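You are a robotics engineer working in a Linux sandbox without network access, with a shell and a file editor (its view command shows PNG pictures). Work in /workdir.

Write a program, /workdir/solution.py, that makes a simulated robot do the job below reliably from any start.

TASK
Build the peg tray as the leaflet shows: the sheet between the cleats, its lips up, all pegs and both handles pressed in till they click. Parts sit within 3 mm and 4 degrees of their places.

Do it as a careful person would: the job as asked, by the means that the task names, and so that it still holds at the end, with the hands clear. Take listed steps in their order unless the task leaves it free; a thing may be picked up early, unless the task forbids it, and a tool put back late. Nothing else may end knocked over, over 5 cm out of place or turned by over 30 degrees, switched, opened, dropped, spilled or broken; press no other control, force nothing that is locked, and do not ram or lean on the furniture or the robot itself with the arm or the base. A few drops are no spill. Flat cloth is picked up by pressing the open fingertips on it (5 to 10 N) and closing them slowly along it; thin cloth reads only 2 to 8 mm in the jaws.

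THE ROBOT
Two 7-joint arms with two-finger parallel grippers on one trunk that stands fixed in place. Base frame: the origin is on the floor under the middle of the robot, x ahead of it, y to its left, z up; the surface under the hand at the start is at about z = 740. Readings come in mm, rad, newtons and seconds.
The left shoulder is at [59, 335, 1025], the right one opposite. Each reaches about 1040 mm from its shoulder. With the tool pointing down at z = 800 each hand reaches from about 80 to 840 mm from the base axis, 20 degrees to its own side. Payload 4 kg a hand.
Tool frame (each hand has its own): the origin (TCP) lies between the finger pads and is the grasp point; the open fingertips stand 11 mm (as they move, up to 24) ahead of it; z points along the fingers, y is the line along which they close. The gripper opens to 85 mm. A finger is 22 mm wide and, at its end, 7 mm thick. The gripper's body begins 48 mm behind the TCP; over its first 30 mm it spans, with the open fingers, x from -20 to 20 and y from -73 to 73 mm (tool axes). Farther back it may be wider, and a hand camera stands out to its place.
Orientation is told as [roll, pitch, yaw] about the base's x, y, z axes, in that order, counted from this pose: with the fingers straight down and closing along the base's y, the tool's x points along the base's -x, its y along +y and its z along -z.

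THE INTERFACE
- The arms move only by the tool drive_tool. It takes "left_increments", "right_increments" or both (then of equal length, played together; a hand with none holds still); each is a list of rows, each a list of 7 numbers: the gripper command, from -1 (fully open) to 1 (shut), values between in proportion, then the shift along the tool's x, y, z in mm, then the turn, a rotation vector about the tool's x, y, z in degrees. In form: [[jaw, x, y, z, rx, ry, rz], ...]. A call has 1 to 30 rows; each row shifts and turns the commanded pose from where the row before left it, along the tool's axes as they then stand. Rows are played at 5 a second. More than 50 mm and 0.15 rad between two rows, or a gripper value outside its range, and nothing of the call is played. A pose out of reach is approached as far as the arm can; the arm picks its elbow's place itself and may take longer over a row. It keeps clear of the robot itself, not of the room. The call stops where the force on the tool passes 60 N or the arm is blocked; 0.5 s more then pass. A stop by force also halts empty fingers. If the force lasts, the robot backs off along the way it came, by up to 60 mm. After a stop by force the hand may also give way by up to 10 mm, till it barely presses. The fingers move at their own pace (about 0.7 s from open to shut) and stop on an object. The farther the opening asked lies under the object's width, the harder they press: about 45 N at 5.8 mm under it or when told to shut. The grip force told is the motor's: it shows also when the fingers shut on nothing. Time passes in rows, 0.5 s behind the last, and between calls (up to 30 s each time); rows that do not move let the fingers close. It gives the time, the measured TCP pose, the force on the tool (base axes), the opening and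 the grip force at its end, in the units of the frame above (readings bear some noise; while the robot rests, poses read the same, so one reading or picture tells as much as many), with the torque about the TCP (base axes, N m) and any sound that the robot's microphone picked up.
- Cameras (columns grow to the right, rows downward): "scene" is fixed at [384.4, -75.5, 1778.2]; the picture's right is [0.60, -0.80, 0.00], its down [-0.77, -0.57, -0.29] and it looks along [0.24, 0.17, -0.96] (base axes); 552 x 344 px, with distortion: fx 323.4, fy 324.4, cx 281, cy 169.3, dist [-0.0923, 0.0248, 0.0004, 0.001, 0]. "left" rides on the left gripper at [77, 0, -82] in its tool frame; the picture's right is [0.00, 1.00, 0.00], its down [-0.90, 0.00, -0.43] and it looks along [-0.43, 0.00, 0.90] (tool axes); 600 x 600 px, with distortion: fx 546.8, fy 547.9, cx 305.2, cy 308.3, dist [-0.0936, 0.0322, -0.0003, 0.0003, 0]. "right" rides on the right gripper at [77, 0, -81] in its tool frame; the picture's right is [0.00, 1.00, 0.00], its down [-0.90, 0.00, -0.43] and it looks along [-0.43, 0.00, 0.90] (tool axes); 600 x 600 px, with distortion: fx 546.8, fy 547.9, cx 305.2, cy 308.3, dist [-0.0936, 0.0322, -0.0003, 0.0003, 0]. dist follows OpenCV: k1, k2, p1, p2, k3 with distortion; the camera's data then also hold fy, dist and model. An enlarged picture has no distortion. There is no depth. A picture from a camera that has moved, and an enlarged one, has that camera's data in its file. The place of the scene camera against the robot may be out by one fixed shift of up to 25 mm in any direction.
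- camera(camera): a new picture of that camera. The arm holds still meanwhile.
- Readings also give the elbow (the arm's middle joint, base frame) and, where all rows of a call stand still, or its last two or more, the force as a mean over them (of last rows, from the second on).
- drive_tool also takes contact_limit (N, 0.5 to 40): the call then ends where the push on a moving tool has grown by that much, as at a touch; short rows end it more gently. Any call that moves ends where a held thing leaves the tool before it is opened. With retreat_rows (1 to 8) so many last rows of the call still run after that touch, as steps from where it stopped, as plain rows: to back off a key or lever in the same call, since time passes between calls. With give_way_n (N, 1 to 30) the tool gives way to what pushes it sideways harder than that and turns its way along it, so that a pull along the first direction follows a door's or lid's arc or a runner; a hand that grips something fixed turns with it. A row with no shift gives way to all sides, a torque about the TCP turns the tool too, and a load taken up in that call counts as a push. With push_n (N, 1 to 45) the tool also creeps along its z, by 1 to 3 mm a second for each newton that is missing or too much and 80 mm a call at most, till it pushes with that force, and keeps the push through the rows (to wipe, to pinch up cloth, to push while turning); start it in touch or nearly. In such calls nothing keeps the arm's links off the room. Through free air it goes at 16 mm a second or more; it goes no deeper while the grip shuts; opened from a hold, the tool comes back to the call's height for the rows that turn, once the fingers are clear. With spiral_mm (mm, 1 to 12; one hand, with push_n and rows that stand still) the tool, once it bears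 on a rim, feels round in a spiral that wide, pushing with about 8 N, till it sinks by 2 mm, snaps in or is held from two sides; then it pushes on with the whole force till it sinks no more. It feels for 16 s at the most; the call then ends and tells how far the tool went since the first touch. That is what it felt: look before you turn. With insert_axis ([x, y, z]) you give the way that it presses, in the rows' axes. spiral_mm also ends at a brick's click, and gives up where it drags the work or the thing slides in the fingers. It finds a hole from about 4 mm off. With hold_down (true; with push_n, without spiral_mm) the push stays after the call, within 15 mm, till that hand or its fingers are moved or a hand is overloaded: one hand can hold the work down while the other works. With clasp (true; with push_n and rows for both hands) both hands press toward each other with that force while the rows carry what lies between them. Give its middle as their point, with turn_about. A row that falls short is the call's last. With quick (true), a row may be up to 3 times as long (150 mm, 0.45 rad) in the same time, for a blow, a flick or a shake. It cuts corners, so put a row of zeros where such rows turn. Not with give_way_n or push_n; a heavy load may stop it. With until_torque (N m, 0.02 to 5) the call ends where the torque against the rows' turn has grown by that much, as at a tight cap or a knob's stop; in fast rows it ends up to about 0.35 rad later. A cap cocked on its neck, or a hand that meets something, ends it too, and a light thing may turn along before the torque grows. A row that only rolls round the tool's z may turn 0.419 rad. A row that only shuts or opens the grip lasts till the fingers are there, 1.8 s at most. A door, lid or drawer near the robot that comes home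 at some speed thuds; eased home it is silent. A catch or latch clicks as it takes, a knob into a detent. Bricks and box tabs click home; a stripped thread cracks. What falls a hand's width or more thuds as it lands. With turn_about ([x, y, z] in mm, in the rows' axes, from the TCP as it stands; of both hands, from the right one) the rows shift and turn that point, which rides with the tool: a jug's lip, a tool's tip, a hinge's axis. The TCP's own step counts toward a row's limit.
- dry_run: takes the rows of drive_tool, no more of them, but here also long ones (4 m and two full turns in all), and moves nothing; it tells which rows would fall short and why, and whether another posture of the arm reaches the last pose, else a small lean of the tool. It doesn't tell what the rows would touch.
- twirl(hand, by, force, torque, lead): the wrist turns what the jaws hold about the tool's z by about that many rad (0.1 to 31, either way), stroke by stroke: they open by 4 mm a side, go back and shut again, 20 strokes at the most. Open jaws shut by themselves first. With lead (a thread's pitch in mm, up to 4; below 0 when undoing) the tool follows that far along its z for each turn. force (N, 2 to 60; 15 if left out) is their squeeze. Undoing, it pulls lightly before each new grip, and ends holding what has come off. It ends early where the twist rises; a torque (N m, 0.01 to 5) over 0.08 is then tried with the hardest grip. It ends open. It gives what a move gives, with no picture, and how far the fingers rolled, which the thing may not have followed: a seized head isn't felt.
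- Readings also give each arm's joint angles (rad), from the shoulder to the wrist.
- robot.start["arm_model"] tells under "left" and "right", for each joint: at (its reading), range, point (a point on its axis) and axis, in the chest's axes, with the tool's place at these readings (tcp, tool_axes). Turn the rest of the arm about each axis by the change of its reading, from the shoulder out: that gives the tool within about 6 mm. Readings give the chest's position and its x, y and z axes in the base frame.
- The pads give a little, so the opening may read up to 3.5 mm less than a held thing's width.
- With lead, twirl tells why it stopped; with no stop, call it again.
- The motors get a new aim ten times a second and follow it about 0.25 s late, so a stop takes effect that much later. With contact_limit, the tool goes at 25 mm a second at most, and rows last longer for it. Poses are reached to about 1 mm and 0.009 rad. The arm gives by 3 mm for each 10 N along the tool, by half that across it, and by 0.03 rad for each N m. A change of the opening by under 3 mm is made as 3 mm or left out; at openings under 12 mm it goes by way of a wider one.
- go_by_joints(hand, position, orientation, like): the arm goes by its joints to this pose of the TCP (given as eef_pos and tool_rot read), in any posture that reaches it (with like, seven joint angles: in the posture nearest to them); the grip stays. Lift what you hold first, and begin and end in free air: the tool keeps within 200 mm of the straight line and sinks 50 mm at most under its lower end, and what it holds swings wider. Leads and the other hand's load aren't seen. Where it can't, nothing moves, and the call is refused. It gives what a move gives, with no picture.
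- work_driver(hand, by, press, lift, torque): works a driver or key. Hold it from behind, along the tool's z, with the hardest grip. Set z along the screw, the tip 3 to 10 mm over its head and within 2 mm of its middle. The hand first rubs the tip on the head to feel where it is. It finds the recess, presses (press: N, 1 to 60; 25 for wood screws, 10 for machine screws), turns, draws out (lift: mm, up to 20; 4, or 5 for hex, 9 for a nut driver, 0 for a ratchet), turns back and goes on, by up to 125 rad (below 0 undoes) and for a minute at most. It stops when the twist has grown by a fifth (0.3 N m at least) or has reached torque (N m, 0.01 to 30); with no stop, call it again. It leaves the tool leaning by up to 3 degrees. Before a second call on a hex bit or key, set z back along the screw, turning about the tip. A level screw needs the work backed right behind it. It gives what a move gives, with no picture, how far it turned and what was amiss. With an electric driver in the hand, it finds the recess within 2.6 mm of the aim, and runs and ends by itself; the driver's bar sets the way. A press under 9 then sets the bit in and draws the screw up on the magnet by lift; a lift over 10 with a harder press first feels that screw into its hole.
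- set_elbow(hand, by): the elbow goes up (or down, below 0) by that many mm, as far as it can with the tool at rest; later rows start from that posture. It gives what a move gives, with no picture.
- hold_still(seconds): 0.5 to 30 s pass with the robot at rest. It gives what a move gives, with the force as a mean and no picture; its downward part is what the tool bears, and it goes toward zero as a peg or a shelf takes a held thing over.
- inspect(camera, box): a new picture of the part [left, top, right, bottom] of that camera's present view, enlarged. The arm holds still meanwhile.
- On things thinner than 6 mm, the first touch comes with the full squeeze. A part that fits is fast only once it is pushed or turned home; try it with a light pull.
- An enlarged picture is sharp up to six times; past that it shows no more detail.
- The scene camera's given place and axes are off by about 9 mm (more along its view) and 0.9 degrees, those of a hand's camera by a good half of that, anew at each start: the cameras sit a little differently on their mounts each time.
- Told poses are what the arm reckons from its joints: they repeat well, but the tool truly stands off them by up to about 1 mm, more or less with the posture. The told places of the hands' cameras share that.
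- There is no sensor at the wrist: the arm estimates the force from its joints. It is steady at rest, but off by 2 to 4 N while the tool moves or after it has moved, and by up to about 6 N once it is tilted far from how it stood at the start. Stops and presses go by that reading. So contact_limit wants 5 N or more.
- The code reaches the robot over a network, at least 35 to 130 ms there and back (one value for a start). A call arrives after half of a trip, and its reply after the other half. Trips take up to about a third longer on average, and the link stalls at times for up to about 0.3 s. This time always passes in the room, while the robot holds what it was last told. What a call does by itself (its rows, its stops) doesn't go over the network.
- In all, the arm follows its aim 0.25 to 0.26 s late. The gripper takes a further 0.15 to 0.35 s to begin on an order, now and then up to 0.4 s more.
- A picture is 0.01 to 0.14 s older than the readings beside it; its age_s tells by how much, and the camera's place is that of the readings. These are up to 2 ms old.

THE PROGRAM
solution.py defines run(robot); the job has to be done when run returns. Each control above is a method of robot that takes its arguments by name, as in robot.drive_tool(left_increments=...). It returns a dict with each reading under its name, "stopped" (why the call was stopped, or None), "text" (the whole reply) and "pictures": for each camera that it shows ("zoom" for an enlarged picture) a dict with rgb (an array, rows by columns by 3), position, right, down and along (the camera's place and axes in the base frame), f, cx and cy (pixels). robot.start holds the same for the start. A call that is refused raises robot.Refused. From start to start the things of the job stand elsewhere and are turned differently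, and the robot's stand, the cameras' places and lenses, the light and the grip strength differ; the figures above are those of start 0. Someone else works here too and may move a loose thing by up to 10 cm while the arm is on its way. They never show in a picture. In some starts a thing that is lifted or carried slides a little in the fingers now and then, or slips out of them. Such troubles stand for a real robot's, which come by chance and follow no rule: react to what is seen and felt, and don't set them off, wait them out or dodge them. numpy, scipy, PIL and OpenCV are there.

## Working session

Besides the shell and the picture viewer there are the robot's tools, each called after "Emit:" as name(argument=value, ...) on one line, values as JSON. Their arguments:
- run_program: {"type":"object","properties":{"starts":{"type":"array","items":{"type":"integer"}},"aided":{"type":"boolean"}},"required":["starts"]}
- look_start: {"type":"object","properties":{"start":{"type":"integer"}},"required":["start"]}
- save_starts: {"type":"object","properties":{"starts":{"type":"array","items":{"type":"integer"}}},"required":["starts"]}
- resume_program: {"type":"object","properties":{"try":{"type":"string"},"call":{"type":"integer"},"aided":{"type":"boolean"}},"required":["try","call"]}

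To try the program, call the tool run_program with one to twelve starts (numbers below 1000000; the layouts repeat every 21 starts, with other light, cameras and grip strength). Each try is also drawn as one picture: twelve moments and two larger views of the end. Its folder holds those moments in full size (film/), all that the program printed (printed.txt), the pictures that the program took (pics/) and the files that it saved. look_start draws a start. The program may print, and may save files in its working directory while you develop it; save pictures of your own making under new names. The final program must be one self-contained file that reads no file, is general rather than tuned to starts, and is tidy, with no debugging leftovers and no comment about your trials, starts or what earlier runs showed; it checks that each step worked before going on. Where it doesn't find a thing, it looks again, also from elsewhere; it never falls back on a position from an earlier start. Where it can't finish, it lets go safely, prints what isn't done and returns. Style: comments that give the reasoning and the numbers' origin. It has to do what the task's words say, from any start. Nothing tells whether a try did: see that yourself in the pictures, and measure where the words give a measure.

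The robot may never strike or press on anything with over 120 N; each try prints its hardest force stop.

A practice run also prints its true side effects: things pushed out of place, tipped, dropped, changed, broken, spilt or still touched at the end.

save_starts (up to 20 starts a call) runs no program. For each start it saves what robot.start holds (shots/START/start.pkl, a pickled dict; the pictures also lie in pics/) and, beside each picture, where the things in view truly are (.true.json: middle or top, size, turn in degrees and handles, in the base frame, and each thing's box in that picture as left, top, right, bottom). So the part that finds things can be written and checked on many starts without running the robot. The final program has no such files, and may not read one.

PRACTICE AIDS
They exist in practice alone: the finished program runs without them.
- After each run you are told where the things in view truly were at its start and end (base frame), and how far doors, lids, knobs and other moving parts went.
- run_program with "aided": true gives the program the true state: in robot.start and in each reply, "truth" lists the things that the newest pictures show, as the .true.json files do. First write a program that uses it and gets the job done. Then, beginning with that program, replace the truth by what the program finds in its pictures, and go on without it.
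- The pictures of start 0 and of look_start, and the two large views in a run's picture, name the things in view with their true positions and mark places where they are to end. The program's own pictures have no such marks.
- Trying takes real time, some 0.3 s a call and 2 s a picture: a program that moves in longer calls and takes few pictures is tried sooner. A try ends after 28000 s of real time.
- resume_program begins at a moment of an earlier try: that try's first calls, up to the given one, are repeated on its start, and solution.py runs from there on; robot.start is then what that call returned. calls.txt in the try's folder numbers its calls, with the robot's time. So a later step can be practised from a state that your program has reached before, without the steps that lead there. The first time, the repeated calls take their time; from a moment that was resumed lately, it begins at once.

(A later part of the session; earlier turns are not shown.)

```bash
cd /workdir; ls; wc -l src/*; ls runs | tail -15; cat dev/final.py; cat dev/mk.sh; cat dev/sum.sh
```

```text
__pycache__
dev
pics
runs
shots
solution.py
src
src_v1
src_v2
src_v3
src_v4
src_v5
start0
  166 src/1_head.py
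  317 src/2_view.py
  294 src/3_solid.py
  306 src/4_arm.py
  135 src/5_cell.py
  161 src/6_sheet.py
  431 src/7_parts.py
   61 src/9_run.py
 1871 total
037_start39
037_start6
037_start8
038_start39
038_start47
038_start48
038_start49
038_start50
038_start51
038_start52
038_start53
038_start54
038_start55
038_start56
038_start57
# builds the final program: the sources without their debugging lines
import glob,re,sys
out=[]
for f in sorted(glob.glob('/workdir/src/[1-9]*.py')):
    for l in open(f).read().split('\n'):
        if re.match(r'\s*(dbg\(|show\(|LOG\.|robot = Spy)',l): continue
        out.append(l)
s='\n'.join(out)
s=re.sub(r'\n{4,}','\n\n\n',s); s=re.sub(r'\n+(# -{20})',r'\n\n\n\1',s).rstrip()+'\n'
bad=re.findall(r'.*(?:dbg|show\(|LOG|Spy|truth|pickle|__import__).*',s); assert not bad,bad
open(sys.argv[1] if len(sys.argv)>1 else '/workdir/solution.py','w').write(s)
#!/bin/bash
# usage: mk.sh [experiment.py]
cd /workdir; cat src/[1-9]*.py dev/dbg.py $1 > solution.py; export OMP_NUM_THREADS=1; python3 -c "import solution"; python3 -m pyflakes solution.py 2>/dev/null | grep -i undefined
#!/bin/bash
# usage: sum.sh RUN [extra pattern]
cd /workdir; for d in $(ls -d runs/$1_start* | sort -t t -k3 -n); do echo "== $d"; grep -E "SETBACK|NOTE|MOVED|SLID|SPIRAL|TAMPED|UNSEEN|DONE|pressed False|SHORT|STOPPED${2:+|$2}" $d/log.txt | cut -c1-${W:-260}; done
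```

```bash
cd /workdir; cat src/7_parts.py
```

```text
# ---------------------------------------------------------------- finding pegs and handles

LEVEL = np.eye(3)
LIKELY, SURE = 0.44, 0.58       # marks of a fit: a wrong one gets some 0.35, a right one 0.5 to 0.9
ENTERED = 8.0       # a part that is less high over its seat has its pins' bevels in the board
ON_TOP = np.array([9, 9, 0, 0, 0, 0.2])     # the spread of a part that stands in its stand


def pegs_in(view):
    fits = [PEG.fit([view], upright(*spot[:2, 3], PEG_STAND_Z), LEVEL, ON_TOP, 4, True)
            for score, spot in spots(view, PEG_STAND_Z + HEAD_SIDE) if score > 0.7]
    return [frame for frame, mark in fits if mark > SURE]


def handles_in(view):
    """Bars are also found on the leaflet and along edges. The handles stand side by side, 70 mm
    apart, so each bar is tried with a fellow on either side of it; the pair that fits best wins."""
    def fitted(frame):
        return HANDLE.search([view], [frame] * 4, LEVEL, 0.4 * ON_TOP, True)

    best = (LIKELY, [])
    for _, bar in bars(view, HANDLE_STAND_Z + BAR_Z, legs=False)[:8]:
        first, mark = fitted(shifted(bar, -BAR_Z * UP))
        for side in (-1, 1) if mark > best[0] else ():
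            second, second_mark = fitted(first @ pose([0, side * 70, 0]))
            if min(mark, second_mark) > best[0]:
                best = (min(mark, second_mark), [first, second])
    return best[1]


def take_stock(cell):
    """Finds the parts in their stands. Those nearest to the board are used first."""
    terrain = cell.terrain
    terrain.learn(cell.find_board(cell.left))
    tray = terrain.under(apply(cell.board, BOARD_CORNERS))
    for point in cell.places(cell.right, cell.board[:3, 3] + [-50, -300, 0]):
        view = cell.survey(cell.right, point)
        for kind, finder in ((PEG, pegs_in), (HANDLE, handles_in)):
            found = [frame for frame in finder(view) if not tray[terrain.cells(frame[:3, 3])]]
            if len(found) > len(cell.stock[kind]):
                cell.stock[kind] = sorted(found, key=lambda frame: gap(frame, cell.board)[0])
        if all(len(frames) >= kind.count for kind, frames in cell.stock.items()):
            break
    if not cell.parts():
        raise Setback("none is to be seen")
    dbg("found", *[f for _, f in cell.parts()])
    # A stand with its lugs reaches up to 36 mm beyond its parts.
    for kind, frames in cell.stock.items():
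        if frames:
            terrain.stands[terrain.under(np.concatenate(apply(np.array(frames), kind.points)), 36)] = kind.stand_z
    cell.stands_place = np.mean([frame[:3, 3] for _, frame in cell.parts()], 0)


def study(cell, kind, hint):
    """The pose of a part that lies anyhow about that pose of its middle, and the fit's mark."""
    point = hint[:3, 3]
    arm = min(cell.arms, key=lambda arm: np.linalg.norm(point - arm.shoulder))
    cell.other(arm).park()
    arm.travel(arm.viewpoint(point, 300), opening=85)
    views = [arm.look(point, kind.span), *itertools.islice(arm.views_of(point, kind.span, 45 * DEG), 2)]
    for spread in (kind.astray, 0.4 * kind.astray):
        frame, mark = kind.search(views, hint @ kind.attitudes @ pose(-kind.middle), hint[:3, :3], spread)
        hint = kind.pivot(frame, hint[:3, :3])
    dbg("studied", kind.name, frame, "tilt", tilt_of(frame) / DEG, "mark", mark, len(views)); stray_truth(cell, kind, frame, views)
    # A fit may come out up to 5 mm low. Pins can go into holes, but nothing goes into the table.
    body = apply(frame, np.concatenate(kind.body))
    in_ground = (cell.terrain.ground(body) - body[:, 2]).max()
    below = max(TABLE_Z - apply(frame, kind.points)[:, 2].min(), in_ground * (in_ground < 5), 0)
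    if below > 5 or any(gap(kind.pivot(other), kind.pivot(frame))[0] < 10 for _, other in cell.parts()):
        mark = 0.0
    return shifted(frame, below * UP), mark


def hints_of(cell, kind, holes, aside):
    """Rough poses of the middles of all that looks like such a part and isn't accounted for, best
    first. It may well have dropped into one of these holes. The views are taken so far aside."""
    views = [cell.survey(cell.right, cell.stands_place + [aside / 2, y, 0]) for y in (30 - aside / 2, -200 - aside)]
    views += [cell.survey(cell.left, cell.board[:3, 3] + [x + aside / 2, y, 0]) for x, y in ((0, 330 + aside), (-80, aside))]
    views.append(cell.find_board(cell.left))
    terrain, hints = cell.terrain, []
    terrain.draw(cell.board, cell.parts())
    known = np.concatenate([np.zeros((1, 3))] + [apply(frame, other.points) for other, frame in cell.parts()])
    for view in views:
        for frame in holes:
            if view.shows(apply(frame, kind.points)).all():
                found, mark = kind.search([view], [frame] * 5, LEVEL, 0.2 * kind.astray, True)
                if mark > LIKELY:
                    hints.append((2 * mark, kind.pivot(found, frame[:3, :3])))
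        for score, hint in kind.candidates(view, BOARD_Z + kind.seen_at):
            # Each is moved along the line of sight down to where there is room for it.
            pixel = view.pixel(hint[:3, 3])
            hint[:3, 3] = point = view.at_height(pixel, terrain.ground(hint[:3, 3]) + kind.seen_at)
            if (not terrain.barred[terrain.cells(point)]
                    and np.linalg.norm(view.pixel(known) - pixel, axis=1).min() > 7 * view.scale(point)):
                hints.append((score, hint))
    dbg("hints", *[x for h in sorted(hints, key=lambda h: -h[0])[:6] for x in (float(h[0]), h[1][:2, 3])])
    return [hint for _, hint in sorted(hints, key=lambda h: -h[0])]


def find_stray(cell, kind, holes):
    """Seeks a part that has been let go of, all over the table; then once more from elsewhere."""
    cell.left.park()
    cell.right.park()
    cell.note(cell.robot.hold_still(seconds=8))     # a peg rolls for some 10 s
    fits, tried = [(None, 0.0)], []
    for aside in (0, 160):
        most = len(tried) + 4
        for hint in hints_of(cell, kind, holes, aside):
            if len(tried) < most and fits[-1][1] < SURE and all(gap(hint, other)[0] > 18 for other in tried):
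                tried.append(hint)
                fits.append(study(cell, kind, hint))
        frame, mark = max(fits, key=lambda fit: fit[1])
        if mark > (LIKELY + SURE) / 2 or aside and mark > LIKELY:
            return frame
    raise Impasse("it isn't to be seen")


# ---------------------------------------------------------------- planning

def rate(cell, kind, frame):
    """For each arm and hold: the strain of holding the part there, and which of its like poses has it."""
    frames = frame @ kind.twins
    tools = frames[:, None] @ kind.holds
    costs, downward = np.full((2, *tools.shape[:2]), np.inf), tools[..., 2, 2] < -0.4
    costs[:, downward] = [arm.strain(tools[downward]) for arm in cell.arms]
    for width in np.unique(kind.widths):
        some = np.isfinite(costs).any(0) & (kind.widths == width)
        costs[:, some] += np.where(cell.terrain.clears(tools[some], width), 0, np.inf)
    return costs.min(1), frames, costs.argmin(1)


def plan(cell, kind, part, seat, astray):
    """The next move toward the seat: the arm, the hold's number, the part's pose and its goal, and
    whether that is the seat. A part that lies badly is first laid down better, twice if need be."""
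    stops = [seat]
    if astray:
        for near in (cell.board[1, 3] + 330, cell.stands_place[1] - 160):
            spot = cell.terrain.free_spot([INLAND_X, near])
            stops += list(kind.lying_on(pose(spot) @ kind.rests, TABLE_Z))
    taken, parts, part_twin = rate(cell, kind, part)
    put, goals, goal_twin = (np.array(column) for column in zip(*(rate(cell, kind, stop) for stop in stops)))
    put += kind.costs
    put[0, :, ~kind.true] = np.inf
    rest = np.r_[0, np.full(len(stops) - 1, np.inf)]     # the cost from each stop on to the seat
    for _ in range(2):
        onward = (put + rest[:, None, None]).min(0)
        rest[1:] = 1.5 + (put[1:] - kind.costs + onward).min((1, 2))
    costs = taken + put + rest[:, None, None]
    for _ in range(20):
        stop, side, k = np.unravel_index(costs.argmin(), costs.shape)
        if np.isinf(costs.min()):
            break
        arm, hold = cell.arms[side], kind.holds[k]
        start, goal = parts[part_twin[side, k]], goals[stop, goal_twin[stop, side, k]]
        take, put = start @ hold, goal @ hold
        if arm.could(arm.above(backed(take, 40), CLEAR_Z), backed(take, 40), take,
                     shifted(take, 45 * UP), shifted(put, 45 * UP), put):
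            dbg("plan", arm.name, "stop", stop, "cost", costs.min(), "true", kind.true[k], "hold", hold, "pick", start @ hold, "put", goal @ hold, "goal tilt", tilt_of(goal) / DEG)
            return arm, k, start, goal, stop == 0
        dbg("NOT-COULD", arm.name, start @ hold, goal @ hold)
        alike = (kind.holds[:, :3, :3] * hold[:3, :3]).sum((1, 2)) > 1 + 2 * np.cos(13 * DEG)
        costs[slice(1) if stop == 0 else slice(1, None), side, alike] = np.inf
    raise Impasse("it can't be reached")


# ---------------------------------------------------------------- handling

def pick(arm, kind, part, k, sunk):
    """Takes the part in that hold; gives its pose in the tool."""
    middle = apply(part, kind.middle)
    arm.travel(arm.viewpoint(middle, 250), opening=85)
    spread = ON_TOP * [1, 1, 1, 1, 1, kind is HANDLE] * (0.3 if sunk else 0.15)
    part, mark = kind.search([arm.look(middle, kind.span)], [part] * 5, LEVEL, spread, sunk)
    dbg("refit", part, mark)
    if mark < LIKELY:
        raise Setback("it isn't where it was")
    tool, width = part @ kind.holds[k], kind.widths[k]
    arm.travel(backed(tool, 40), opening=width + 2 * JAW_ROOM)
    arm.settle(backed(tool, 18))
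    # Of a handle that lies, the pads get 5 mm at best, so they go down to the ground.
    if arm.feel(backed(arm.aim, -18), 7) or kind is HANDLE and not sunk and arm.feel(shifted(arm.aim, -5 * UP), 6, 1):
        arm.drive([shifted(arm.tool, 0.4 * UP)] * 2)
        dbg("TOUCHED", (inverse(tool) @ arm.tool)[:3, 3], (arm.tool - tool)[:3, 3])
    if (inverse(tool) @ arm.tool)[2, 3] < -3:
        raise Setback("the fingers came down on something")
    arm.drive([arm.aim] * 2)
    grip = inverse(arm.tool) @ part
    grip[1, 3] = inverse(kind.holds[k])[1, 3]       # the jaws centre it
    arm.grasp(*((width - 2, width + 2) if kind.true[k] else (2 * STEM_R - 2, width + 5)))
    dbg("grasped", arm.opening, arm.reading("grasp_force"), arm.force)
    return grip


def carry(arm, kind, grip, tool):
    """Takes the held part to that tool pose, or as near over it as is safe. It goes slowly and
    only as high as the things on its way ask: a part that falls far bounces off the table."""
    arm.go(shifted(arm.aim, (kind.pin_long + 5) * UP), step=6)
    # A place near the table's front edge is approached from behind.
    behind = [arm.above(shifted(tool, [INLAND_X - tool[0, 3], 0, 0]), 0)] if tool[0, 3] < INLAND_X - 60 else []
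    poses = np.array([arm.aim] + arm.path([*behind, tool], 15))
    hand = np.concatenate([box_points(*box, 16) for box in hand_boxes(arm.opening)])
    lifts = arm.cell.terrain.lifts(poses, np.r_[hand, apply(grip, kind.points[::5])])
    # It climbs a row ahead of need and by 6 mm a row, for the arm rounds off its corners.
    rows = np.arange(len(poses))
    lifts = (lifts - 6 * (abs(rows[:, None] - rows) - 1).clip(0)).max(1)
    dbg("lifts", np.round(lifts).astype(int))
    poses = [arm.above(at, at[2, 3] + lift) for at, lift in zip(poses, lifts)]
    arm.play(arm.path(poses[:1], 10) + poses)


def leave(arm):
    arm.release()
    arm.go(backed(arm.aim, 40), step=15)


def set_down(arm, kind, grip, goal):
    """Lays the part down there, till it is felt to touch."""
    above = shifted(goal @ inverse(grip), 18 * UP)
    carry(arm, kind, grip, above)
    arm.go(above, step=15)
    arm.feel(shifted(arm.aim, -24 * UP), 6, 2)
    arm.relax()
    leave(arm)


def check_grip(arm, grip):
    """A peg's pose in the tool by the hand's own camera; None where it has slid, for one view can't tell how."""
    held = arm.tool @ grip
    view = arm.look(apply(held, PEG.middle), PEG.span)
    found, mark = PEG.fit([view], held, held[:3, :3], 2 * np.eye(6)[0], 3)
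    dbg("own", mark, inverse(held) @ found); own_truth(arm, PEG, held, found, view)
    return inverse(arm.tool) @ found if mark > LIKELY and gap(found, held)[0] < 1.2 else None


def watch(arm, kind, grip, seat):
    """The other hand looks at the held part and at its holes from two sides. Gives
    grip and seat as it sees them; what the two arms differ by is the same in both."""
    eye, held, views = arm.cell.other(arm), arm.tool @ grip, []
    rims = (kind.holes.holes[:, None] + 7 * circle(12)).reshape(-1, 3)
    pins = np.concatenate(kind.pins)
    marks = np.r_[apply(seat, rims), apply(held, np.r_[pins[::len(pins) // 16], kind.points[::len(kind.points) // 40]])]
    for view in eye.views_of(apply(seat, (kind.pin_long + kind.top / 2) * UP), kind.span, 33 * DEG, marks):
        seen = kind.holes.measure(view, seat, 8, least=1)[0]
        if seen is None:
            dbg("NOHOLE")
            continue
        if views:
            view.frame = seat @ inverse(seen) @ view.frame
        else:
            seat = seen
        views.append(view)
        if len(views) == 2:
            break
    eye.park()
    if not views:
        raise Setback("the holes aren't where they were")
    for spread in (kind.slide, 2.5 * kind.slide):
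        found, mark = kind.search(views, [held], held[:3, :3], spread)
        dbg("watched", len(views), "mark", mark, "in seat", inverse(seat) @ found, "slid", inverse(held) @ found, "SLID" if gap(found, held)[0] > 4 or gap(found, held)[1] > 3 * DEG else ""); watch_truth(arm, kind, found, seat, views)
        if mark > LIKELY:
            return inverse(arm.tool) @ found, seat
    dbg("UNSEEN")
    return grip, seat


def press(arm, height, limit, rest, place):
    """Lowers the aim in steps of some 4 N till a click, that force, or a slide in the jaws.
    Under load the arm swerves, which would cock a handle and drag the board; so each step
    also leads the tool back over its place and yields to what pushes it sideways."""
    cell = arm.cell
    for _ in range(24):
        force = arm.force - rest
        if cell.latched or force[2] > limit or height() < -2.5:
            break
        aside = 0.6 * (place - arm.tool[:3, 3]) + 0.2 * force * (force[2] > 3)
        arm.drive([shifted(arm.aim, aside * [1, 1, 0] - 3 * UP)] * 3)
        LOG.append("%.1f/%.0f,%.0f,%.0f%s" % (height(), *arm.force, "*" * cell.latched))


def aligned(arm, kind, grip, seat, height):
    """The tool pose that has the pins' ends that high over their holes, and the part as upright
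    as the arm's reach allows; what is left of its tilt, the holes take out."""
    ends = pose(-kind.pin_long * UP)
    goal = shifted(seat, height * UP)
    tilt = Rotation.from_matrix((inverse(goal) @ arm.tool @ grip)[:3, :3]).as_rotvec() * [1, 1, 0]
    for share in (0, 0.25, 0.5, 0.75, 1):
        tool = goal @ pose(axes=turn(share * tilt)) @ inverse(grip @ ends)
        if arm.stretch(tool) < ARM_REACH + 12:
            break
    return tool


def insert(arm, kind, grip, seat, limit, grope):
    """Pushes the held part into its seat; True where its pins went in."""
    def height():
        return (arm.tool @ grip)[2, 3] - seat[2, 3]

    above = aligned(arm, kind, grip, seat, 3)
    arm.settle(above)
    LOG.clear(); held_truth(arm, grip)
    rest, place = arm.force, above[:3, 3]
    press(arm, height, min(limit, 10), rest, place)
    if grope and height() > ENTERED:
        arm.drive([arm.aim] * 2, push_n=10, spiral_mm=3, insert_axis=(-UP @ arm.tool[:3, :3]).tolist())
        show(arm, "SPIRAL")
        place = arm.tool[:3, 3]
    inside = height() < ENTERED
    if inside:
        pinch = apply(inverse(grip), FINGERTIP * UP)
        press(arm, height, limit, rest, place + apply(seat, pinch) - apply(above @ grip, pinch))
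    dbg("pressed", arm.cell.latched, " ".join(LOG), "at", inverse(seat) @ arm.tool @ grip)
    arm.relax()
    return inside


def seat_part(arm, kind, grip, seat, fresh):
    """Puts the held part in its holes and presses it. Without a click it is drawn out and looked
    at again; when it goes in for the second time, it is left there for the fingertips."""
    cell, entries = arm.cell, 0
    # Held by one leg, a handle can't be pressed straight.
    firm = abs(apply(inverse(grip), FINGERTIP * UP)[0]) < LEG_X / 2
    carry(arm, kind, grip, aligned(arm, kind, grip, seat, 14))
    for attempt in range(6):
        arm.go(aligned(arm, kind, grip, seat, 14), step=15)
        believed, grip = grip, check_grip(arm, grip) if fresh and kind is PEG and attempt == 0 else None
        if grip is None:
            grip, seat = watch(arm, kind, believed, seat)
            if attempt < 3 and gap(grip, believed)[1] > 5 * DEG:
                continue
        entries += insert(arm, kind, grip, seat, 24 if firm else 9, attempt > firm)
        if cell.latched or entries > firm or arm.feel(shifted(arm.aim, 14 * UP), 10):
            leave(arm)
            return
    raise Setback("it didn't find its holes")


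def tamp(cell, kind, place):
    """Presses a part home with the shut fingertips. Their lowest edge lies level,
    and across a handle's bar, so that the push is straight down."""
    cell.find_board(cell.left)
    seat = cell.board @ place
    top, plans = apply(seat, kind.top * UP), []
    for arm, lean, aside, twist in itertools.product(cell.arms, steps(10, 50, 4), steps(-45, 45, 15), (-1, 1)):
        heading = arm.bearing(top) + aside
        axes = attitude(heading + twist * np.pi / 2, leaning(heading, lean))
        tool = pose(top - axes @ [0, -7 * np.sign(axes[2, 1]), FINGERTIP], axes)
        if arm.reaches(tool) and (kind is PEG or abs(axes[:, 0] @ seat[:3, 0]) < np.cos(30 * DEG)):
            plans.append((lean + 0.1 * abs(aside), arm, tool))
    if not plans:
        raise Setback("it can't be reached")
    _, arm, tool = min(plans, key=lambda plan: plan[0])

    def height():
        return arm.tool[2, 3] - tool[2, 3]

    cell.other(arm).park()
    arm.travel(shifted(tool, 40 * UP), opening=0)
    arm.settle(shifted(tool, 16 * UP))
    LOG.clear()
    rest = arm.force
    press(arm, height, 38, rest, tool[:3, 3])
    # A part that was home already can't click again, but it bears the whole push down there.
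    cell.latched |= abs(height()) < (1.8 if kind is PEG else 0.5) and (arm.force - rest)[2] > 38
    dbg("TAMPED", arm.name, tool, cell.latched, " ".join(LOG))
    arm.relax()
    arm.go(shifted(arm.aim, 30 * UP), step=15)


class Errand:
    """One part on its way to its place on the board, with what is known of it between tries."""

    def __init__(self, cell, kind, place):
        self.cell, self.kind, self.place = cell, kind, place
        self.home = cell.stock[kind].pop(0) if cell.stock[kind] else None
        self.fresh = self.home is not None      # it is in its stand and hasn't been reached for yet
        self.laid = None                        # where it has just been laid down
        self.tamped = False

    def locate(self):
        cell, kind, laid, self.laid = self.cell, self.kind, self.laid, None
        if self.fresh:
            return self.home
        if laid is not None:
            cell.note(cell.robot.hold_still(seconds=4))
            frame, mark = study(cell, kind, kind.pivot(laid, upright(0, 0, 0, heading_of(laid[:3, 0]))[:3, :3]))
            if mark > SURE:
                return frame
        return find_stray(cell, kind, [cell.board @ self.place] + [self.home] * (self.home is not None))

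    def advance(self):
        """Gets the part a step on; True once it has clicked."""
        cell, kind = self.cell, self.kind
        if cell.latched:
            return True
        part = self.locate()
        off = inverse(cell.board @ self.place) @ part
        in_holes = np.linalg.norm(off[:2, 3]) < 4 and off[2, 2] > np.cos(12 * DEG) and not self.tamped
        if in_holes or self.move(part) and not cell.latched:
            self.tamped = True
            tamp(cell, kind, self.place)
        return cell.latched

    def move(self, part):
        """Takes it to its seat (True), or to where it lies better."""
        cell, kind, board, fresh = self.cell, self.kind, self.cell.board, self.fresh
        for arm in cell.arms:
            arm.park()
        cell.terrain.draw(board, cell.parts())
        arm, k, part, goal, last = plan(cell, kind, part, board @ self.place, not fresh)
        if last:
            # The two arms differ by up to 2 mm, so the one that does it looks for itself.
            cell.find_board(arm)
            if gap(cell.board, board)[0] > 8:
                return False
            goal = cell.board @ inverse(board) @ goal
        self.fresh = self.tamped = False
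        grip = pick(arm, kind, part, k, fresh)
        try:
            if last:
                seat_part(arm, kind, grip, goal, fresh)
            else:
                set_down(arm, kind, grip, goal)
                self.laid = goal
        except Setback:
            if arm.holding and not cell.latched:
                cell.steady()
                set_down(arm, kind, grip, part)
            raise
        return last
```

```bash
cd /workdir; cat src/1_head.py src/5_cell.py src/9_run.py
```

```text
"""Builds the peg tray in the leaflet's order: sheet, six pegs, two handles.

Lengths are in mm, angles in rad, poses are 4 x 4 matrices in the base frame.
A part's own origin lies where it meets the face that it sits on, z up; the
long side of board, sheet and handle is x.
"""
import contextlib
import functools
import itertools

import cv2
import numpy as np
from scipy.ndimage import binary_closing, binary_dilation, binary_opening
from scipy.ndimage import map_coordinates, maximum_filter, minimum_filter
from scipy.optimize import least_squares
from scipy.spatial.transform import Rotation

DEG = np.pi / 180
UP = np.array([0.0, 0.0, 1.0])

# The parts' sizes, measured in the hand cameras' pictures and by touch.
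TABLE_Z = 740.0
BOARD_Z = TABLE_Z + 16.0
PEG_STAND_Z, HANDLE_STAND_Z, LUG_Z = TABLE_Z + 18.0, TABLE_Z + 16.0, TABLE_Z + 8.0
CLEAR_Z = TABLE_Z + 130.0      # with the TCP here, the fingertips pass 40 mm over the handles
INLAND_X = 660.0               # 190 mm from the table's front edge
BOARD_HALF = np.array([168.0, 105.0])
BOARD_CORNERS = np.array([[x, y, 0.0] for x in (-168, 168) for y in (-105, 105)])
SHEET_HALF = np.array([140.0, 95.0])
SHEET_THICK = 2.0
LIP_Y = SHEET_HALF[1] - SHEET_THICK / 2
PEG_HOLES = np.array([[x, y, 0.0] for x in (-100, 0, 100) for y in (-49, 49)])
HANDLE_HOLES = np.array([[x, y, 0.0] for x in (-157, 157) for y in (-50, 50)])
PEG_HOLE_R, HANDLE_HOLE_R, SHEET_HOLE_R = 6.4, 4.3, 7.0
HEAD_R, HEAD_SIDE, HEAD_TOP, STEM_R, STEM_LONG = 12.9, 10.5, 20.0, 6.0, 13.0
BAR_R, BAR_Z, LEG_X, BEND_R, COLLAR_R, PIN_R, PIN_LONG = 4.9, 44.0, 50.0, 10.0, 6.5, 4.0, 11.0

# The robot: shoulders from the task, link lengths from its arm model.
SHOULDER = {"left": np.array([59.0, 335.0, 1025.0]), "right": np.array([59.0, -335.0, 1025.0])}
UPPER_ARM, FOREARM = 420.8, 314.5
WRIST_BACK = 309.4      # from the TCP back to the wrist's bend
ARM_REACH = 712.0       # shoulder to wrist; 735 is dead straight and can't be steered
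ARM_FOLD = 275.0        # the elbow's joint ends at 243
FINGERTIP = 23.5        # ahead of the TCP at openings under 40 mm
JAW_ROOM = 4.5          # between each finger and a part that it is to take
POINTING_DOWN = np.diag([-1.0, 1.0, -1.0])
CAMERA_LEAN = 25.5 * DEG    # between the fingers and the hand camera's line of sight


class Setback(Exception):
    """A step didn't work; it may work when it is begun again."""
    tries = 1


class Impasse(Setback):
    """Nothing was moved, so another try is much less likely to help; it counts as several."""
    tries = 5


def wrap(angle):
    return (angle + np.pi) % (2 * np.pi) - np.pi


def unit(v):
    return v / np.maximum(np.linalg.norm(v, axis=-1, keepdims=True), 1e-9)


def turn(vector):
    return Rotation.from_rotvec(vector).as_matrix()


def pose(position=(0, 0, 0), axes=np.eye(3)):
    """One pose, or a stack of them; so too in shifted, nudged and apply."""
    out = np.zeros(np.broadcast_shapes(np.shape(position)[:-1], np.shape(axes)[:-2]) + (4, 4))
    out[..., :3, :3], out[..., :3, 3], out[..., 3, 3] = axes, position, 1
    return out


def turned(axis, angles):
    """Poses that are turned by these angles about x (0), y (1) or z (2)."""
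    return pose(axes=turn(np.multiply.outer(angles, np.eye(3)[axis])))


def chained(*stacks):
    """Every product of one pose from each stack."""
    out = np.eye(4)[None]
    for stack in stacks:
        out = (out[:, None] @ np.reshape(stack, (-1, 4, 4))).reshape(-1, 4, 4)
    return out


def upright(x, y, z, yaw=0.0):
    return pose((x, y, z), turn(yaw * UP))


def yaw_of(frame):
    """The turn about the vertical that is left when the tilt is taken out."""
    return np.arctan2(frame[..., 1, 0] - frame[..., 0, 1], frame[..., 0, 0] + frame[..., 1, 1])


def heading_of(way):
    return np.arctan2(way[..., 1], way[..., 0])


def tilt_of(frame):
    return np.arccos(np.clip(frame[2, 2], -1, 1))


def apply(frame, points):
    origin = frame[:3, 3] if frame.ndim == 2 else frame[:, None, :3, 3]
    return np.asarray(points, float) @ np.swapaxes(frame[..., :3, :3], -1, -2) + origin


def inverse(frame):
    return np.linalg.inv(frame)


def shifted(frame, by):
    return pose(frame[..., :3, 3] + by, frame[..., :3, :3])


def nudged(frame, six):
    """The frame, moved along and turned about its own axes."""
    six = np.asarray(six, float)
    return frame @ pose(six[..., :3], turn(six[..., 3:]))


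def swung(frame, pivot, six):
    """The frame, moved along and turned about the axes of the pose pivot."""
    return nudged(pivot, six) @ inverse(pivot) @ frame


def gap(a, b):
    """Distance and angle between two poses."""
    return (np.linalg.norm(a[:3, 3] - b[:3, 3]),
            Rotation.from_matrix(a[:3, :3].T @ b[:3, :3]).magnitude())


def circle(count):
    a = np.linspace(0, 2 * np.pi, count, endpoint=False)
    return np.stack([np.cos(a), np.sin(a), 0 * a], -1)


def steps(first, last, step):
    """Angles that are given in degrees, the last one included."""
    return np.arange(first, last + step / 2, step) * DEG


def grid(xs, ys, z=0.0):
    return np.array([[x, y, z] for x in xs for y in ys], float)


def hand_boxes(opening):
    """Low and high corners (tool axes) of boxes that hold the hand: two for each finger, then
    the links, the body, the wrist and the camera. From the task and the other hand's pictures."""
    half = opening / 2
    # The fingers swing on 57 mm links, so their tips draw back as they open.
    tip = FINGERTIP - 57 + np.sqrt(57 ** 2 - (half - 5) ** 2)
    finger = np.array([[[-11, half, tip - 38], [11, half + 7, tip]],
                       [[-8, half, tip - 45], [8, half + 13, tip - 6]]])
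    links = min(half + 42, 75)
    return np.concatenate([finger, np.sort(finger * [1, -1, 1], 1),
                           [[[-18, -links, -48], [18, links, tip - 42]], [[-20, -73, -78], [20, 73, -48]],
                            [[-45, -45, -200], [45, 45, -78]], [[20, -25, -125], [105, 25, -65]]]])


# ---------------------------------------------------------------- the job

def nearest_turn(frame, like):
    """The frame, or the same turned by half a turn, whichever is more like the other."""
    return frame if frame[:3, 0] @ like[:3, 0] >= 0 else frame @ upright(0, 0, 0, np.pi)


class Cell:
    def __init__(self, robot):
        self.robot, self.reply = robot, robot.start
        self.arms = self.left, self.right = Arm(self, "left"), Arm(self, "right")
        self.board = self.sheet_place = self.stands_place = None
        self.latched = False
        self.terrain = Terrain()
        self.stock = {PEG: [], HANDLE: []}      # poses of the parts that are still in their stands
        self.mounted = []                       # kinds and places on the board of those that have clicked

    def note(self, reply):
        self.reply = reply
        self.listen(reply)
        for arm in self.arms:
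            if arm.holding and arm.opening < 1:
                arm.holding = False
                raise Setback("it slipped out of the jaws")
        return reply

    def listen(self, reply):
        """A push fit snaps as it goes home, and pops as it comes out again."""
        heard = " ".join(line for line in reply["text"].splitlines() if "heard" in line)
        self.latched = (self.latched or "snap" in heard) and "pop" not in heard

    def other(self, arm):
        return self.right if arm is self.left else self.left

    def places(self, arm, first=None):
        """Where to look for a thing: where it is expected, then all over the arm's part of the table."""
        around = grid((690, 600, 820), arm.side * np.array([180, 500, -100, 700]), TABLE_Z)
        if first is None:
            return list(around)
        return [first] + sorted(around, key=lambda p: np.linalg.norm(p - first))

    def find_plate(self, arm, plate, z, expected):
        """Seeks the board or the sheet; gives its pose and a view of it from straight above."""
        self.other(arm).park()
        for point in self.places(arm, expected):
            for _ in range(3):
                arm.travel(arm.viewpoint(point, 440), opening=85)
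                view = arm.look()
                found = plate.search(view, z)
                if found is None:
                    break
                if np.linalg.norm(found[:2, 3] - point[:2]) < 40:
                    measured = plate.measure(view, found, 7, *((LOOSE, 4) if plate is SHEET else ()))[0]
                    # Once it is built, no hole of the board is left to be seen.
                    if measured is not None or plate is BOARD:
                        return (found if measured is None else measured), view
                    break
                point = found[:3, 3]
        raise Setback("the board isn't to be seen" if plate is BOARD else "the sheet isn't to be seen")

    def keep_board(self, frame):
        """The board keeps the sense that it was first given, so its holes keep their numbers."""
        self.board = frame if self.board is None else nearest_turn(frame, self.board)
        return self.board

    def find_board(self, arm):
        frame, view = self.find_plate(arm, BOARD, BOARD_Z, None if self.board is None else self.board[:3, 3])
        # The sheet may lie a little askew, so only the handles' holes tell the board's place for sure.
        ends = BOARD_ENDS.measure(view, frame, 5)[0]
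        self.keep_board(frame if ends is None else ends)
        return view

    def parts(self):
        """Kinds and poses of all parts that are where they belong."""
        return ([(kind, frame) for kind, frames in self.stock.items() for frame in frames]
                + [(kind, self.board @ place) for kind, place in self.mounted])

    def survey(self, arm, point):
        """A view from straight above, which also brings the terrain up to date."""
        self.other(arm).park()
        arm.travel(arm.viewpoint(np.r_[point[:2], TABLE_Z], 420), opening=85)
        view = arm.look()
        self.terrain.learn(view)
        self.terrain.draw(self.board, self.parts())
        return view

    def steady(self):
        """After a setback the aims are taken anew from the readings."""
        for arm in self.arms:
            arm.aim, arm.aim_checks = arm.tool, 1

    def let_go(self):
        """Sets down what is still held, opens the jaws and lifts both hands clear."""
        self.steady()
        for arm in self.arms:
            if arm.holding:
                arm.feel(shifted(arm.aim, (TABLE_Z - arm.aim[2, 3]) * UP), 6)
            if arm.jaw == 1:
                arm.release()
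                arm.go(backed(arm.aim, 40), step=15)
            arm.rise()

    def calibrate(self, arm):
        """Finds how the hand camera really sits (some 5 mm and half a degree off) from
        views of the bare board's holes with the hand turned and leaned in different ways."""
        view = self.find_board(arm)
        views, start = [view], self.board
        for distance, lean, twist in ((360, 20, -80), (340, 42, 0), (360, 20, 80), (230, 25, 0)):
            arm.travel(arm.viewpoint(start[:3, 3], distance, lean * DEG, twist * DEG))
            views.append(arm.look())
        sightings = []
        for view in views:
            # The mount's error, 15 mm at worst, is in this view and in the one that start is from.
            rough = BOARD.measure(view, start, 28, LOOSE, 3)[0]
            sightings.append({} if rough is None else BOARD.measure(view, rough, 4, LOOSE, 3)[1])
        if sum(map(bool, sightings)) < 4:
            raise Setback("too few of the board's holes were seen")
        # Spreads from the task: the mount's error, and that of each told pose; holes are found to 0.2 px.
        mount, told = np.repeat([4.0, 0.4 * DEG], 3), np.repeat([0.5, 0.08 * DEG], 3)

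        def misses(x):
            board, out = nudged(start, x[6:12] * FLAT), []
            for view, seen, slip in zip(views, sightings, x[12:].reshape(-1, 6)):
                view.frame = nudged(view.told, x[:6] * mount + slip * told)
                out += [(view.pixel(apply(board, BOARD.holes[i])) - px) / 0.2 for i, px in seen.items()]
            return np.r_[np.concatenate(out), x]

        fit = least_squares(misses, np.zeros(12 + 6 * len(views)), method="lm")
        if abs(fit.x[12:]).max() > 4.5:
            raise Setback("the views of the board don't agree")
        arm.mount_error = fit.x[:6] * mount
        self.keep_board(nudged(start, fit.x[6:12] * FLAT))
        dbg("calibrated", arm.name, arm.mount_error[:3], arm.mount_error[3:] / DEG, "slip", abs(fit.x[12:]).max(), "rms", fit.fun[:-len(fit.x)].std() * 0.2, [len(s) for s in sightings], self.board)




# ---------------------------------------------------------------- the whole job

def persist(cell, name, tries, step, *arguments):
    """Does a step, and begins it again after a setback or while it gives False; False where it can't be done."""
    while tries > 0:
        try:
            if step(*arguments) is not False:
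                return True
            tries -= 1
        except Exception as why:    # a refused call or a fit that breaks down is a setback too
            tries -= getattr(why, "tries", 1)
            print(f"{name}: {why}")
            dbg("SETBACK", name, why, cell.robot.n, "" if isinstance(why, Setback) else "CRASH " + __import__("traceback").format_exc()); cell.robot.camera(camera="scene")
            for _ in range(3):
                with contextlib.suppress(Setback, cell.robot.Refused):
                    cell.let_go()
                    break
    return False


def prepare(cell):
    """Calibrates both cameras on the bare board, and lays the sheet."""
    if not all(persist(cell, f"{arm.name} camera", 3, cell.calibrate, arm) for arm in (cell.right, cell.left)):
        return False
    dbg("state", __import__("pickle").dump((cell.board, cell.left.mount, cell.right.mount, cell.left.mount_error, cell.right.mount_error), open("state.pkl", "wb")))
    return persist(cell, "sheet", 10, lay_sheet, cell)


def mount(cell, kind, places):
    """Mounts the parts of one kind. One that has strayed and can't be had is tried again
    after the others, for they may have been in the way."""
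    def clicks(errand):
        cell.latched = False
        dbg("PART", len(cell.mounted) + 1, cell.robot.n, cell.reply["time_s"])
        persist(cell, kind.name, 14, errand.advance)
        if cell.latched:
            cell.mounted.append((kind, errand.place))
        return cell.latched

    errands = (Errand(cell, kind, place) for place in places)
    for _ in range(2):
        errands = [errand for errand in errands if not clicks(errand)]


def run(robot):
    robot = Spy(robot)
    cell = Cell(robot)
    laid = prepare(cell)
    if laid and persist(cell, "parts", 2, take_stock, cell):
        mount(cell, PEG, [pose(hole + SHEET_THICK * UP) for hole in PEG_HOLES])
        # The handles lie to the right, so the far one goes in first and the other needn't cross it.
        far = np.sign((cell.board[:3, 3] - SHOULDER["right"]) @ cell.board[:3, 0]) or 1
        mount(cell, HANDLE, [upright(end * HANDLE_HOLES[-1, 0], 0, 0, np.pi / 2) for end in (far, -far)])
    for arm in cell.arms:
        persist(cell, f"{arm.name} arm", 2, arm.park)
    missing = {kind: kind.count - sum(other is kind for other, _ in cell.mounted) for kind in (PEG, HANDLE)}
    undone = ["the sheet"] * (not laid) + [f"{n} of {kind.count} {kind.name}s" for kind, n in missing.items() if n]
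    print("Not done: " + ", ".join(undone) if undone else "The tray is built.")
    dbg("DONE", not undone, cell.reply["time_s"], TIMES, __import__("time").process_time())
```

```bash
cd /workdir; for s in 54 57; do echo == $s; grep -n -A40 -m1 "plan.*" runs/038_start$s/log.txt >/dev/null; n=$(grep -n "WRONG" runs/038_start$s/log.txt | head -1 | cut -d: -f1); sed -n "$((n-8)),$((n+45))p" runs/038_start$s/log.txt | cut -c1-330; done
```

```text
== 54
REFUSED it found no way there; nothing moved
REFUSED it found no way there; nothing moved
REFUSED it found no way there; nothing moved
REFUSED it found no way there; nothing moved
REFUSED it found no way there; nothing moved
REFUSED it found no way there; nothing moved
REFUSED it found no way there; nothing moved
watched 1 mark 0.65 in seat <[-1.4 -2.5 23. ] y-0.4 t0.6> slid <[ 0.  -2.4 -1.6] y-0.2 t0.5> 
   #7 true-found [-1.03 -2.81  2.03] tilt 0 0.56 WRONG
pressed False 10.9/-2,-0,1 9.4/-3,0,3 9.3/-3,0,6 9.2/-3,1,10 9.2/-3,1,14 at <[-0.9 -0.2  9.2] y0.1 t0.5>
   view right heading 69 <[618.6 211.8 945.3] y93.9 t26.5> [-2.007, -1.222, -1.6, 0.831, -1.48, 1.36, -1.782] 639.80
REFUSED it found no way there; nothing moved
REFUSED it found no way there; nothing moved
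REFUSED it found no way there; nothing moved
REFUSED it found no way there; nothing moved
REFUSED it found no way there; nothing moved
REFUSED it found no way there; nothing moved
REFUSED it found no way there; nothing moved
REFUSED it found no way there; nothing moved
REFUSED it found no way there; nothing moved
watched 1 mark 0.61 in seat <[-0.5 -0.2 23.8] y-0.1 t0.0> slid <[ 0.  -0.3 -0.3] y-0.1 t0.2> 
   #8 true-found [-0.28 -2.57  2.23] tilt 1 0.04 WRONG
pressed False 10.7/-2,1,2 8.8/-3,1,3 8.7/-2,0,6 8.7/-4,0,10 at <[-0.9 -0.1  8.7] y-0.1 t0.6>
   view right heading 69 <[619.1 212.7 945.2] y93.7 t26.6> [-2.005, -1.225, -1.593, 0.827, -1.48, 1.358, -1.789] 673.70
REFUSED it found no way there; nothing moved
REFUSED it found no way there; nothing moved
REFUSED it found no way there; nothing moved
REFUSED it found no way there; nothing moved
REFUSED it found no way there; nothing moved
REFUSED it found no way there; nothing moved
REFUSED it found no way there; nothing moved
REFUSED it found no way there; nothing moved
REFUSED it found no way there; nothing moved
watched 1 mark 0.61 in seat <[-0.5  0.3 24.1] y-0.1 t0.3> slid <[0.1 0.  0.2] y0.0 t0.4> 
   #9 true-found [-1.21 -2.74  1.9 ] tilt 1 0.28 WRONG
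   SPIRAL l 711.50 <[710.3 411.6 816.5] y177.8 t18.6> aim-err [0. 0. 0.] F [-0.9, -1.9, 6.9] o 9.70 ['the left tool went since the first touch: [-2.4, 1.8, -4.2]']
pressed False 11.1/-1,0,1 9.6/-1,-1,2 9.1/-2,-1,6 8.8/-3,-1,9 8.7/-3,-0,13 4.7/-4,-1,12 4.6/-4,-1,16 4.3/-5,-1,20 4.3/-4,-1,24 3.0/-4,-1,25 at <[ 0.8 -0.5  3. ] y-1.4 t1.1>
   view right heading 69 <[618.9 211.8 945.7] y93.9 t26.6> [-2.005, -1.227, -1.587, 0.833, -1.489, 1.363, -1.782] 734.60
REFUSED it found no way there; nothing moved
REFUSED it found no way there; nothing moved
REFUSED it found no way there; nothing moved
REFUSED it found no way there; nothing moved
REFUSED it found no way there; nothing moved
REFUSED it found no way there; nothing moved
REFUSED it found no way there; nothing moved
REFUSED it found no way there; nothing moved
REFUSED it found no way there; nothing moved
watched 1 mark 0.57 in seat <[ 1.3  1.1 25.5] y0.7 t1.3> slid <[0.4 0.4 6. ] y-0.1 t1.2> SLID
   #10 true-found [-0.65 -2.62  1.55] tilt 2 1.26 
      NOTE [426 drive_tool 765.3] stopped in row 2 (left hand): it sank and bears again, or is held from two sides; the commanded pose is now the measured one
   SPIRAL l 765.30 <[717.6 413.6 808.1] y-178.0 t17.4> aim-err [0. 0. 0.] F [-0.6, 0.3, 2.2] o 9.70 ['the left tool went since the first touch: [4.3, 3.8, -6.3]', 'stopped in row 2 (left hand): it sank and bears again, or is held from two sides; the commanded pose is now the measured one']
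pressed False 11.0/-1,0,1 9.0/-2,0,3 9.1/-1,0,7 9.1/-2,0,10 2.4/-2,0,6 2.0/-1,1,10 1.9/-4,1,13 1.8/-2,0,16 1.6/-1,1,19 1.6/-4,1,23 1.3/-1,1,26 at <[-5.9 -4.7  1.3] y2.4 t0.5>
TAMPED left <[719.9 413.3 829.3] y-83.2 t10.0> False 12.5/-1,1,1 9.4/-1,-0,2 7.7/-1,-0,1 6.1/-1,0,4 6.0/-3,0,8 5.9/-3,-0,12 5.8/-4,0,16 5.8/-4,-0,18 5.7/-4,0,21 5.6/-6,0,25 5.6/-6,-0,28 5.4/-6,-0,32 5.4/-6,-0,35 5.3/-6,-0,39 5.2/-7,0,42
hints 1.31 [721.69 413.86] 1.18 [720.16 413.14] 1.00 [723.65 394.86] 1.00 [ 478.68 -211.42] 0.99 [620.2  217.52] 0.99 [719.75 433.66]
== 57
REFUSED it found no way there; nothing moved
REFUSED it found no way there; nothing moved
REFUSED it found no way there; nothing moved
REFUSED it found no way there; nothing moved
REFUSED it found no way there; nothing moved
REFUSED it found no way there; nothing moved
REFUSED it found no way there; nothing moved
watched 1 mark 0.67 in seat <[-3.3 -6.1 20. ] y-1.0 t0.3> slid <[-1.7 -2.7 -4.9] y-0.9 t0.6> SLID
   #7 true-found [-1.27 -2.32  5.03] tilt 0 0.35 WRONG
pressed False 11.0/-0,1,1 7.9/0,-0,2 6.4/2,-2,5 6.2/-0,-1,8 6.2/-1,-0,11 6.1/-1,-0,14 6.0/-2,-1,18 6.0/-2,-1,21 5.8/-2,-2,24 5.5/-2,-1,28 at <[-1.9  1.   5.5] y0.4 t1.9>
   view right heading 70 <[661.7  69.5 910.8] y70.4 t20.4> [-2.293, -1.208, -1.712, 0.885, -1.541, 1.578, -1.902] 627.90
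REFUSED it found no way there; nothing moved
REFUSED it found no way there; nothing moved
REFUSED it found no way there; nothing moved
REFUSED it found no way there; nothing moved
REFUSED it found no way there; nothing moved
REFUSED it found no way there; nothing moved
REFUSED it found no way there; nothing moved
REFUSED it found no way there; nothing moved
REFUSED it found no way there; nothing moved
watched 1 mark 0.65 in seat <[ 0.7 -1.1 25.9] y-0.4 t1.4> slid <[ 0.8 -0.5  1.3] y-0.6 t1.2> 
   #8 true-found [-1.38 -2.24  5.12] tilt 2 1.41 WRONG
pressed False 10.9/1,0,2 7.6/0,0,2 6.1/0,-1,4 6.0/-2,-0,8 5.9/-1,-0,10 5.8/-3,0,15 5.8/-3,0,19 5.9/-2,0,22 5.8/-4,0,26 at <[-1.5  1.2  5.8] y0.0 t1.4>
TAMPED left <[720.8 222.  829.3] y-99.7 t10.0> False 13.2/1,1,2 11.2/1,0,3 11.1/1,1,7 11.0/-1,1,11 10.8/-3,1,14 10.8/-3,2,18 10.8/-3,2,19 10.7/-3,2,23 10.6/-2,1,26 10.6/-3,1,30 10.5/-4,2,33 10.4/-5,0,36 10.4/-6,0,39 10.3/-5,1,43
hints 1.35 [718.01 221.62] 1.27 [715.44 221.34] 1.15 [728.01 198.52] 1.05 [ 480.15 -276.89] 1.03 [ 747.71 -220.  ] 1.02 [714.23 239.58]
   view left heading 60 <[652.7 107.4 948.2] y60.6 t8.3> [0.108, 1.031, -1.038, 0.848, 0.972, 1.625, 1.278] 749.90
   view left heading -80 <[694.7 350.8 948.4] y-79.6 t8.6> [0.164, 0.925, 0.763, 0.869, -0.731, 1.553, -1.353] 758.40
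studied handle <[716.4 216.3 767.3] y-171.1 t0.3> tilt 0.29 mark 0.72 3
   #9 true-found [-0.38 -0.22 -0.29] tilt 0 
plan left stop 0 cost 0.28 true True hold <[ 0.   0.  54.5] y0.0 t0.0> pick <[716.4 216.  821.8] y-171.1 t0.3> put <[716.5 222.2 810.5] y-172.4 t0.0> goal tilt 0.00
refit <[715.9 216.2 767.3] y-171.1 t0.3> 0.81
grasped 9.60 33.20 [1.2 1.1 2.6]
lifts [0 0 0]
   view right heading 90 <[700.3  59.9 907.3] y115.2 t26.5> [0.449, 0.916, 0.03, 0.965, -0.37, 0.909, -1.389] 819.50
REFUSED it found no way there; nothing moved
   view right heading 10 <[559.5 176.6 907.2] y-14.9 t26.7> [0.391, 0.974, -0.953, 1.246, 1.115, 0.939, 1.405] 828.60
watched 2 mark 0.60 in seat <[ 0.5  0.1 25.3] y0.5 t0.8> slid <[-1.3 -0.2  0.2] y0.4 t1.2> 
   #10 true-found [-0.7  -0.96 -0.3 ] tilt 1 0.81 
pressed True 11.0/-1,-0,2 7.7/0,-0,1 4.6/-0,0,2 1.9/-1,2,2 1.8/-2,2,5 1.8/-3,2,9 1.6/-2,2,12 1.3/-3,1,15 0.2/-5,1,17* at <[-1.2  0.3  0.2] y0.1 t1.1>
PART 8 460 856.60
plan right stop 0 cost 0.71 true True hold <[-2.2  0.  54.3] y-180.0 t12.0> pick <[ 737.2 -235.2  810.3] y179.9 t12.0> put <[756.1 -88.9 810.3] y-172.4 t12.0> goal tilt 0.00
refit <[ 738.8 -235.8  756. ] y0.1 t0.0> 0.59
grasped 9.60 32.80 [-1.9  0.5 -0.1]
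lifts [2 2 2 1 0 0 0 0 0 0 0 0]
   view left heading -71 <[707.2  63.3 910.8] y-71.1 t20.6> [0.651, 1.08, 1.133, 0.967, -1.285, 1.485, -1.686] 899.50
   view left heading 9 <[ 542.3 -121.   950.2] y9.0 t20.5> [0.524, 0.958, -0.96, 1.035, 1.1, 1.428, 1.628] 910.00
watched 2 mark 0.67 in seat <[ 2.6  0.9 25.5] y0.1 t0.1> slid <[2.  0.3 0.3] y0.1 t0.3> 
   #11 true-found [-0.56 -0.44 -0.47] tilt 0 0.11 
pressed True 11.0/-1,0,2 8.5/-1,1,-1 4.9/-3,-0,1 2.4/-0,2,0 1.7/-1,-1,4 1.6/-2,0,7 1.5/-3,-0,11 1.4/-4,-0,14 0.4/-2,1,15* at <[ 1.  -0.   0.4] y0.0 t0.8>
DONE True 943.50 {'go_by_joints': [47, 196.9], 'drive_tool': [385, 760.9], 'camera': [36, 58.3], 'dry_run': [9, 10.7], 'inspect': [24, 36.9], 'hold_still': [1, 6.0]} 159.49
```

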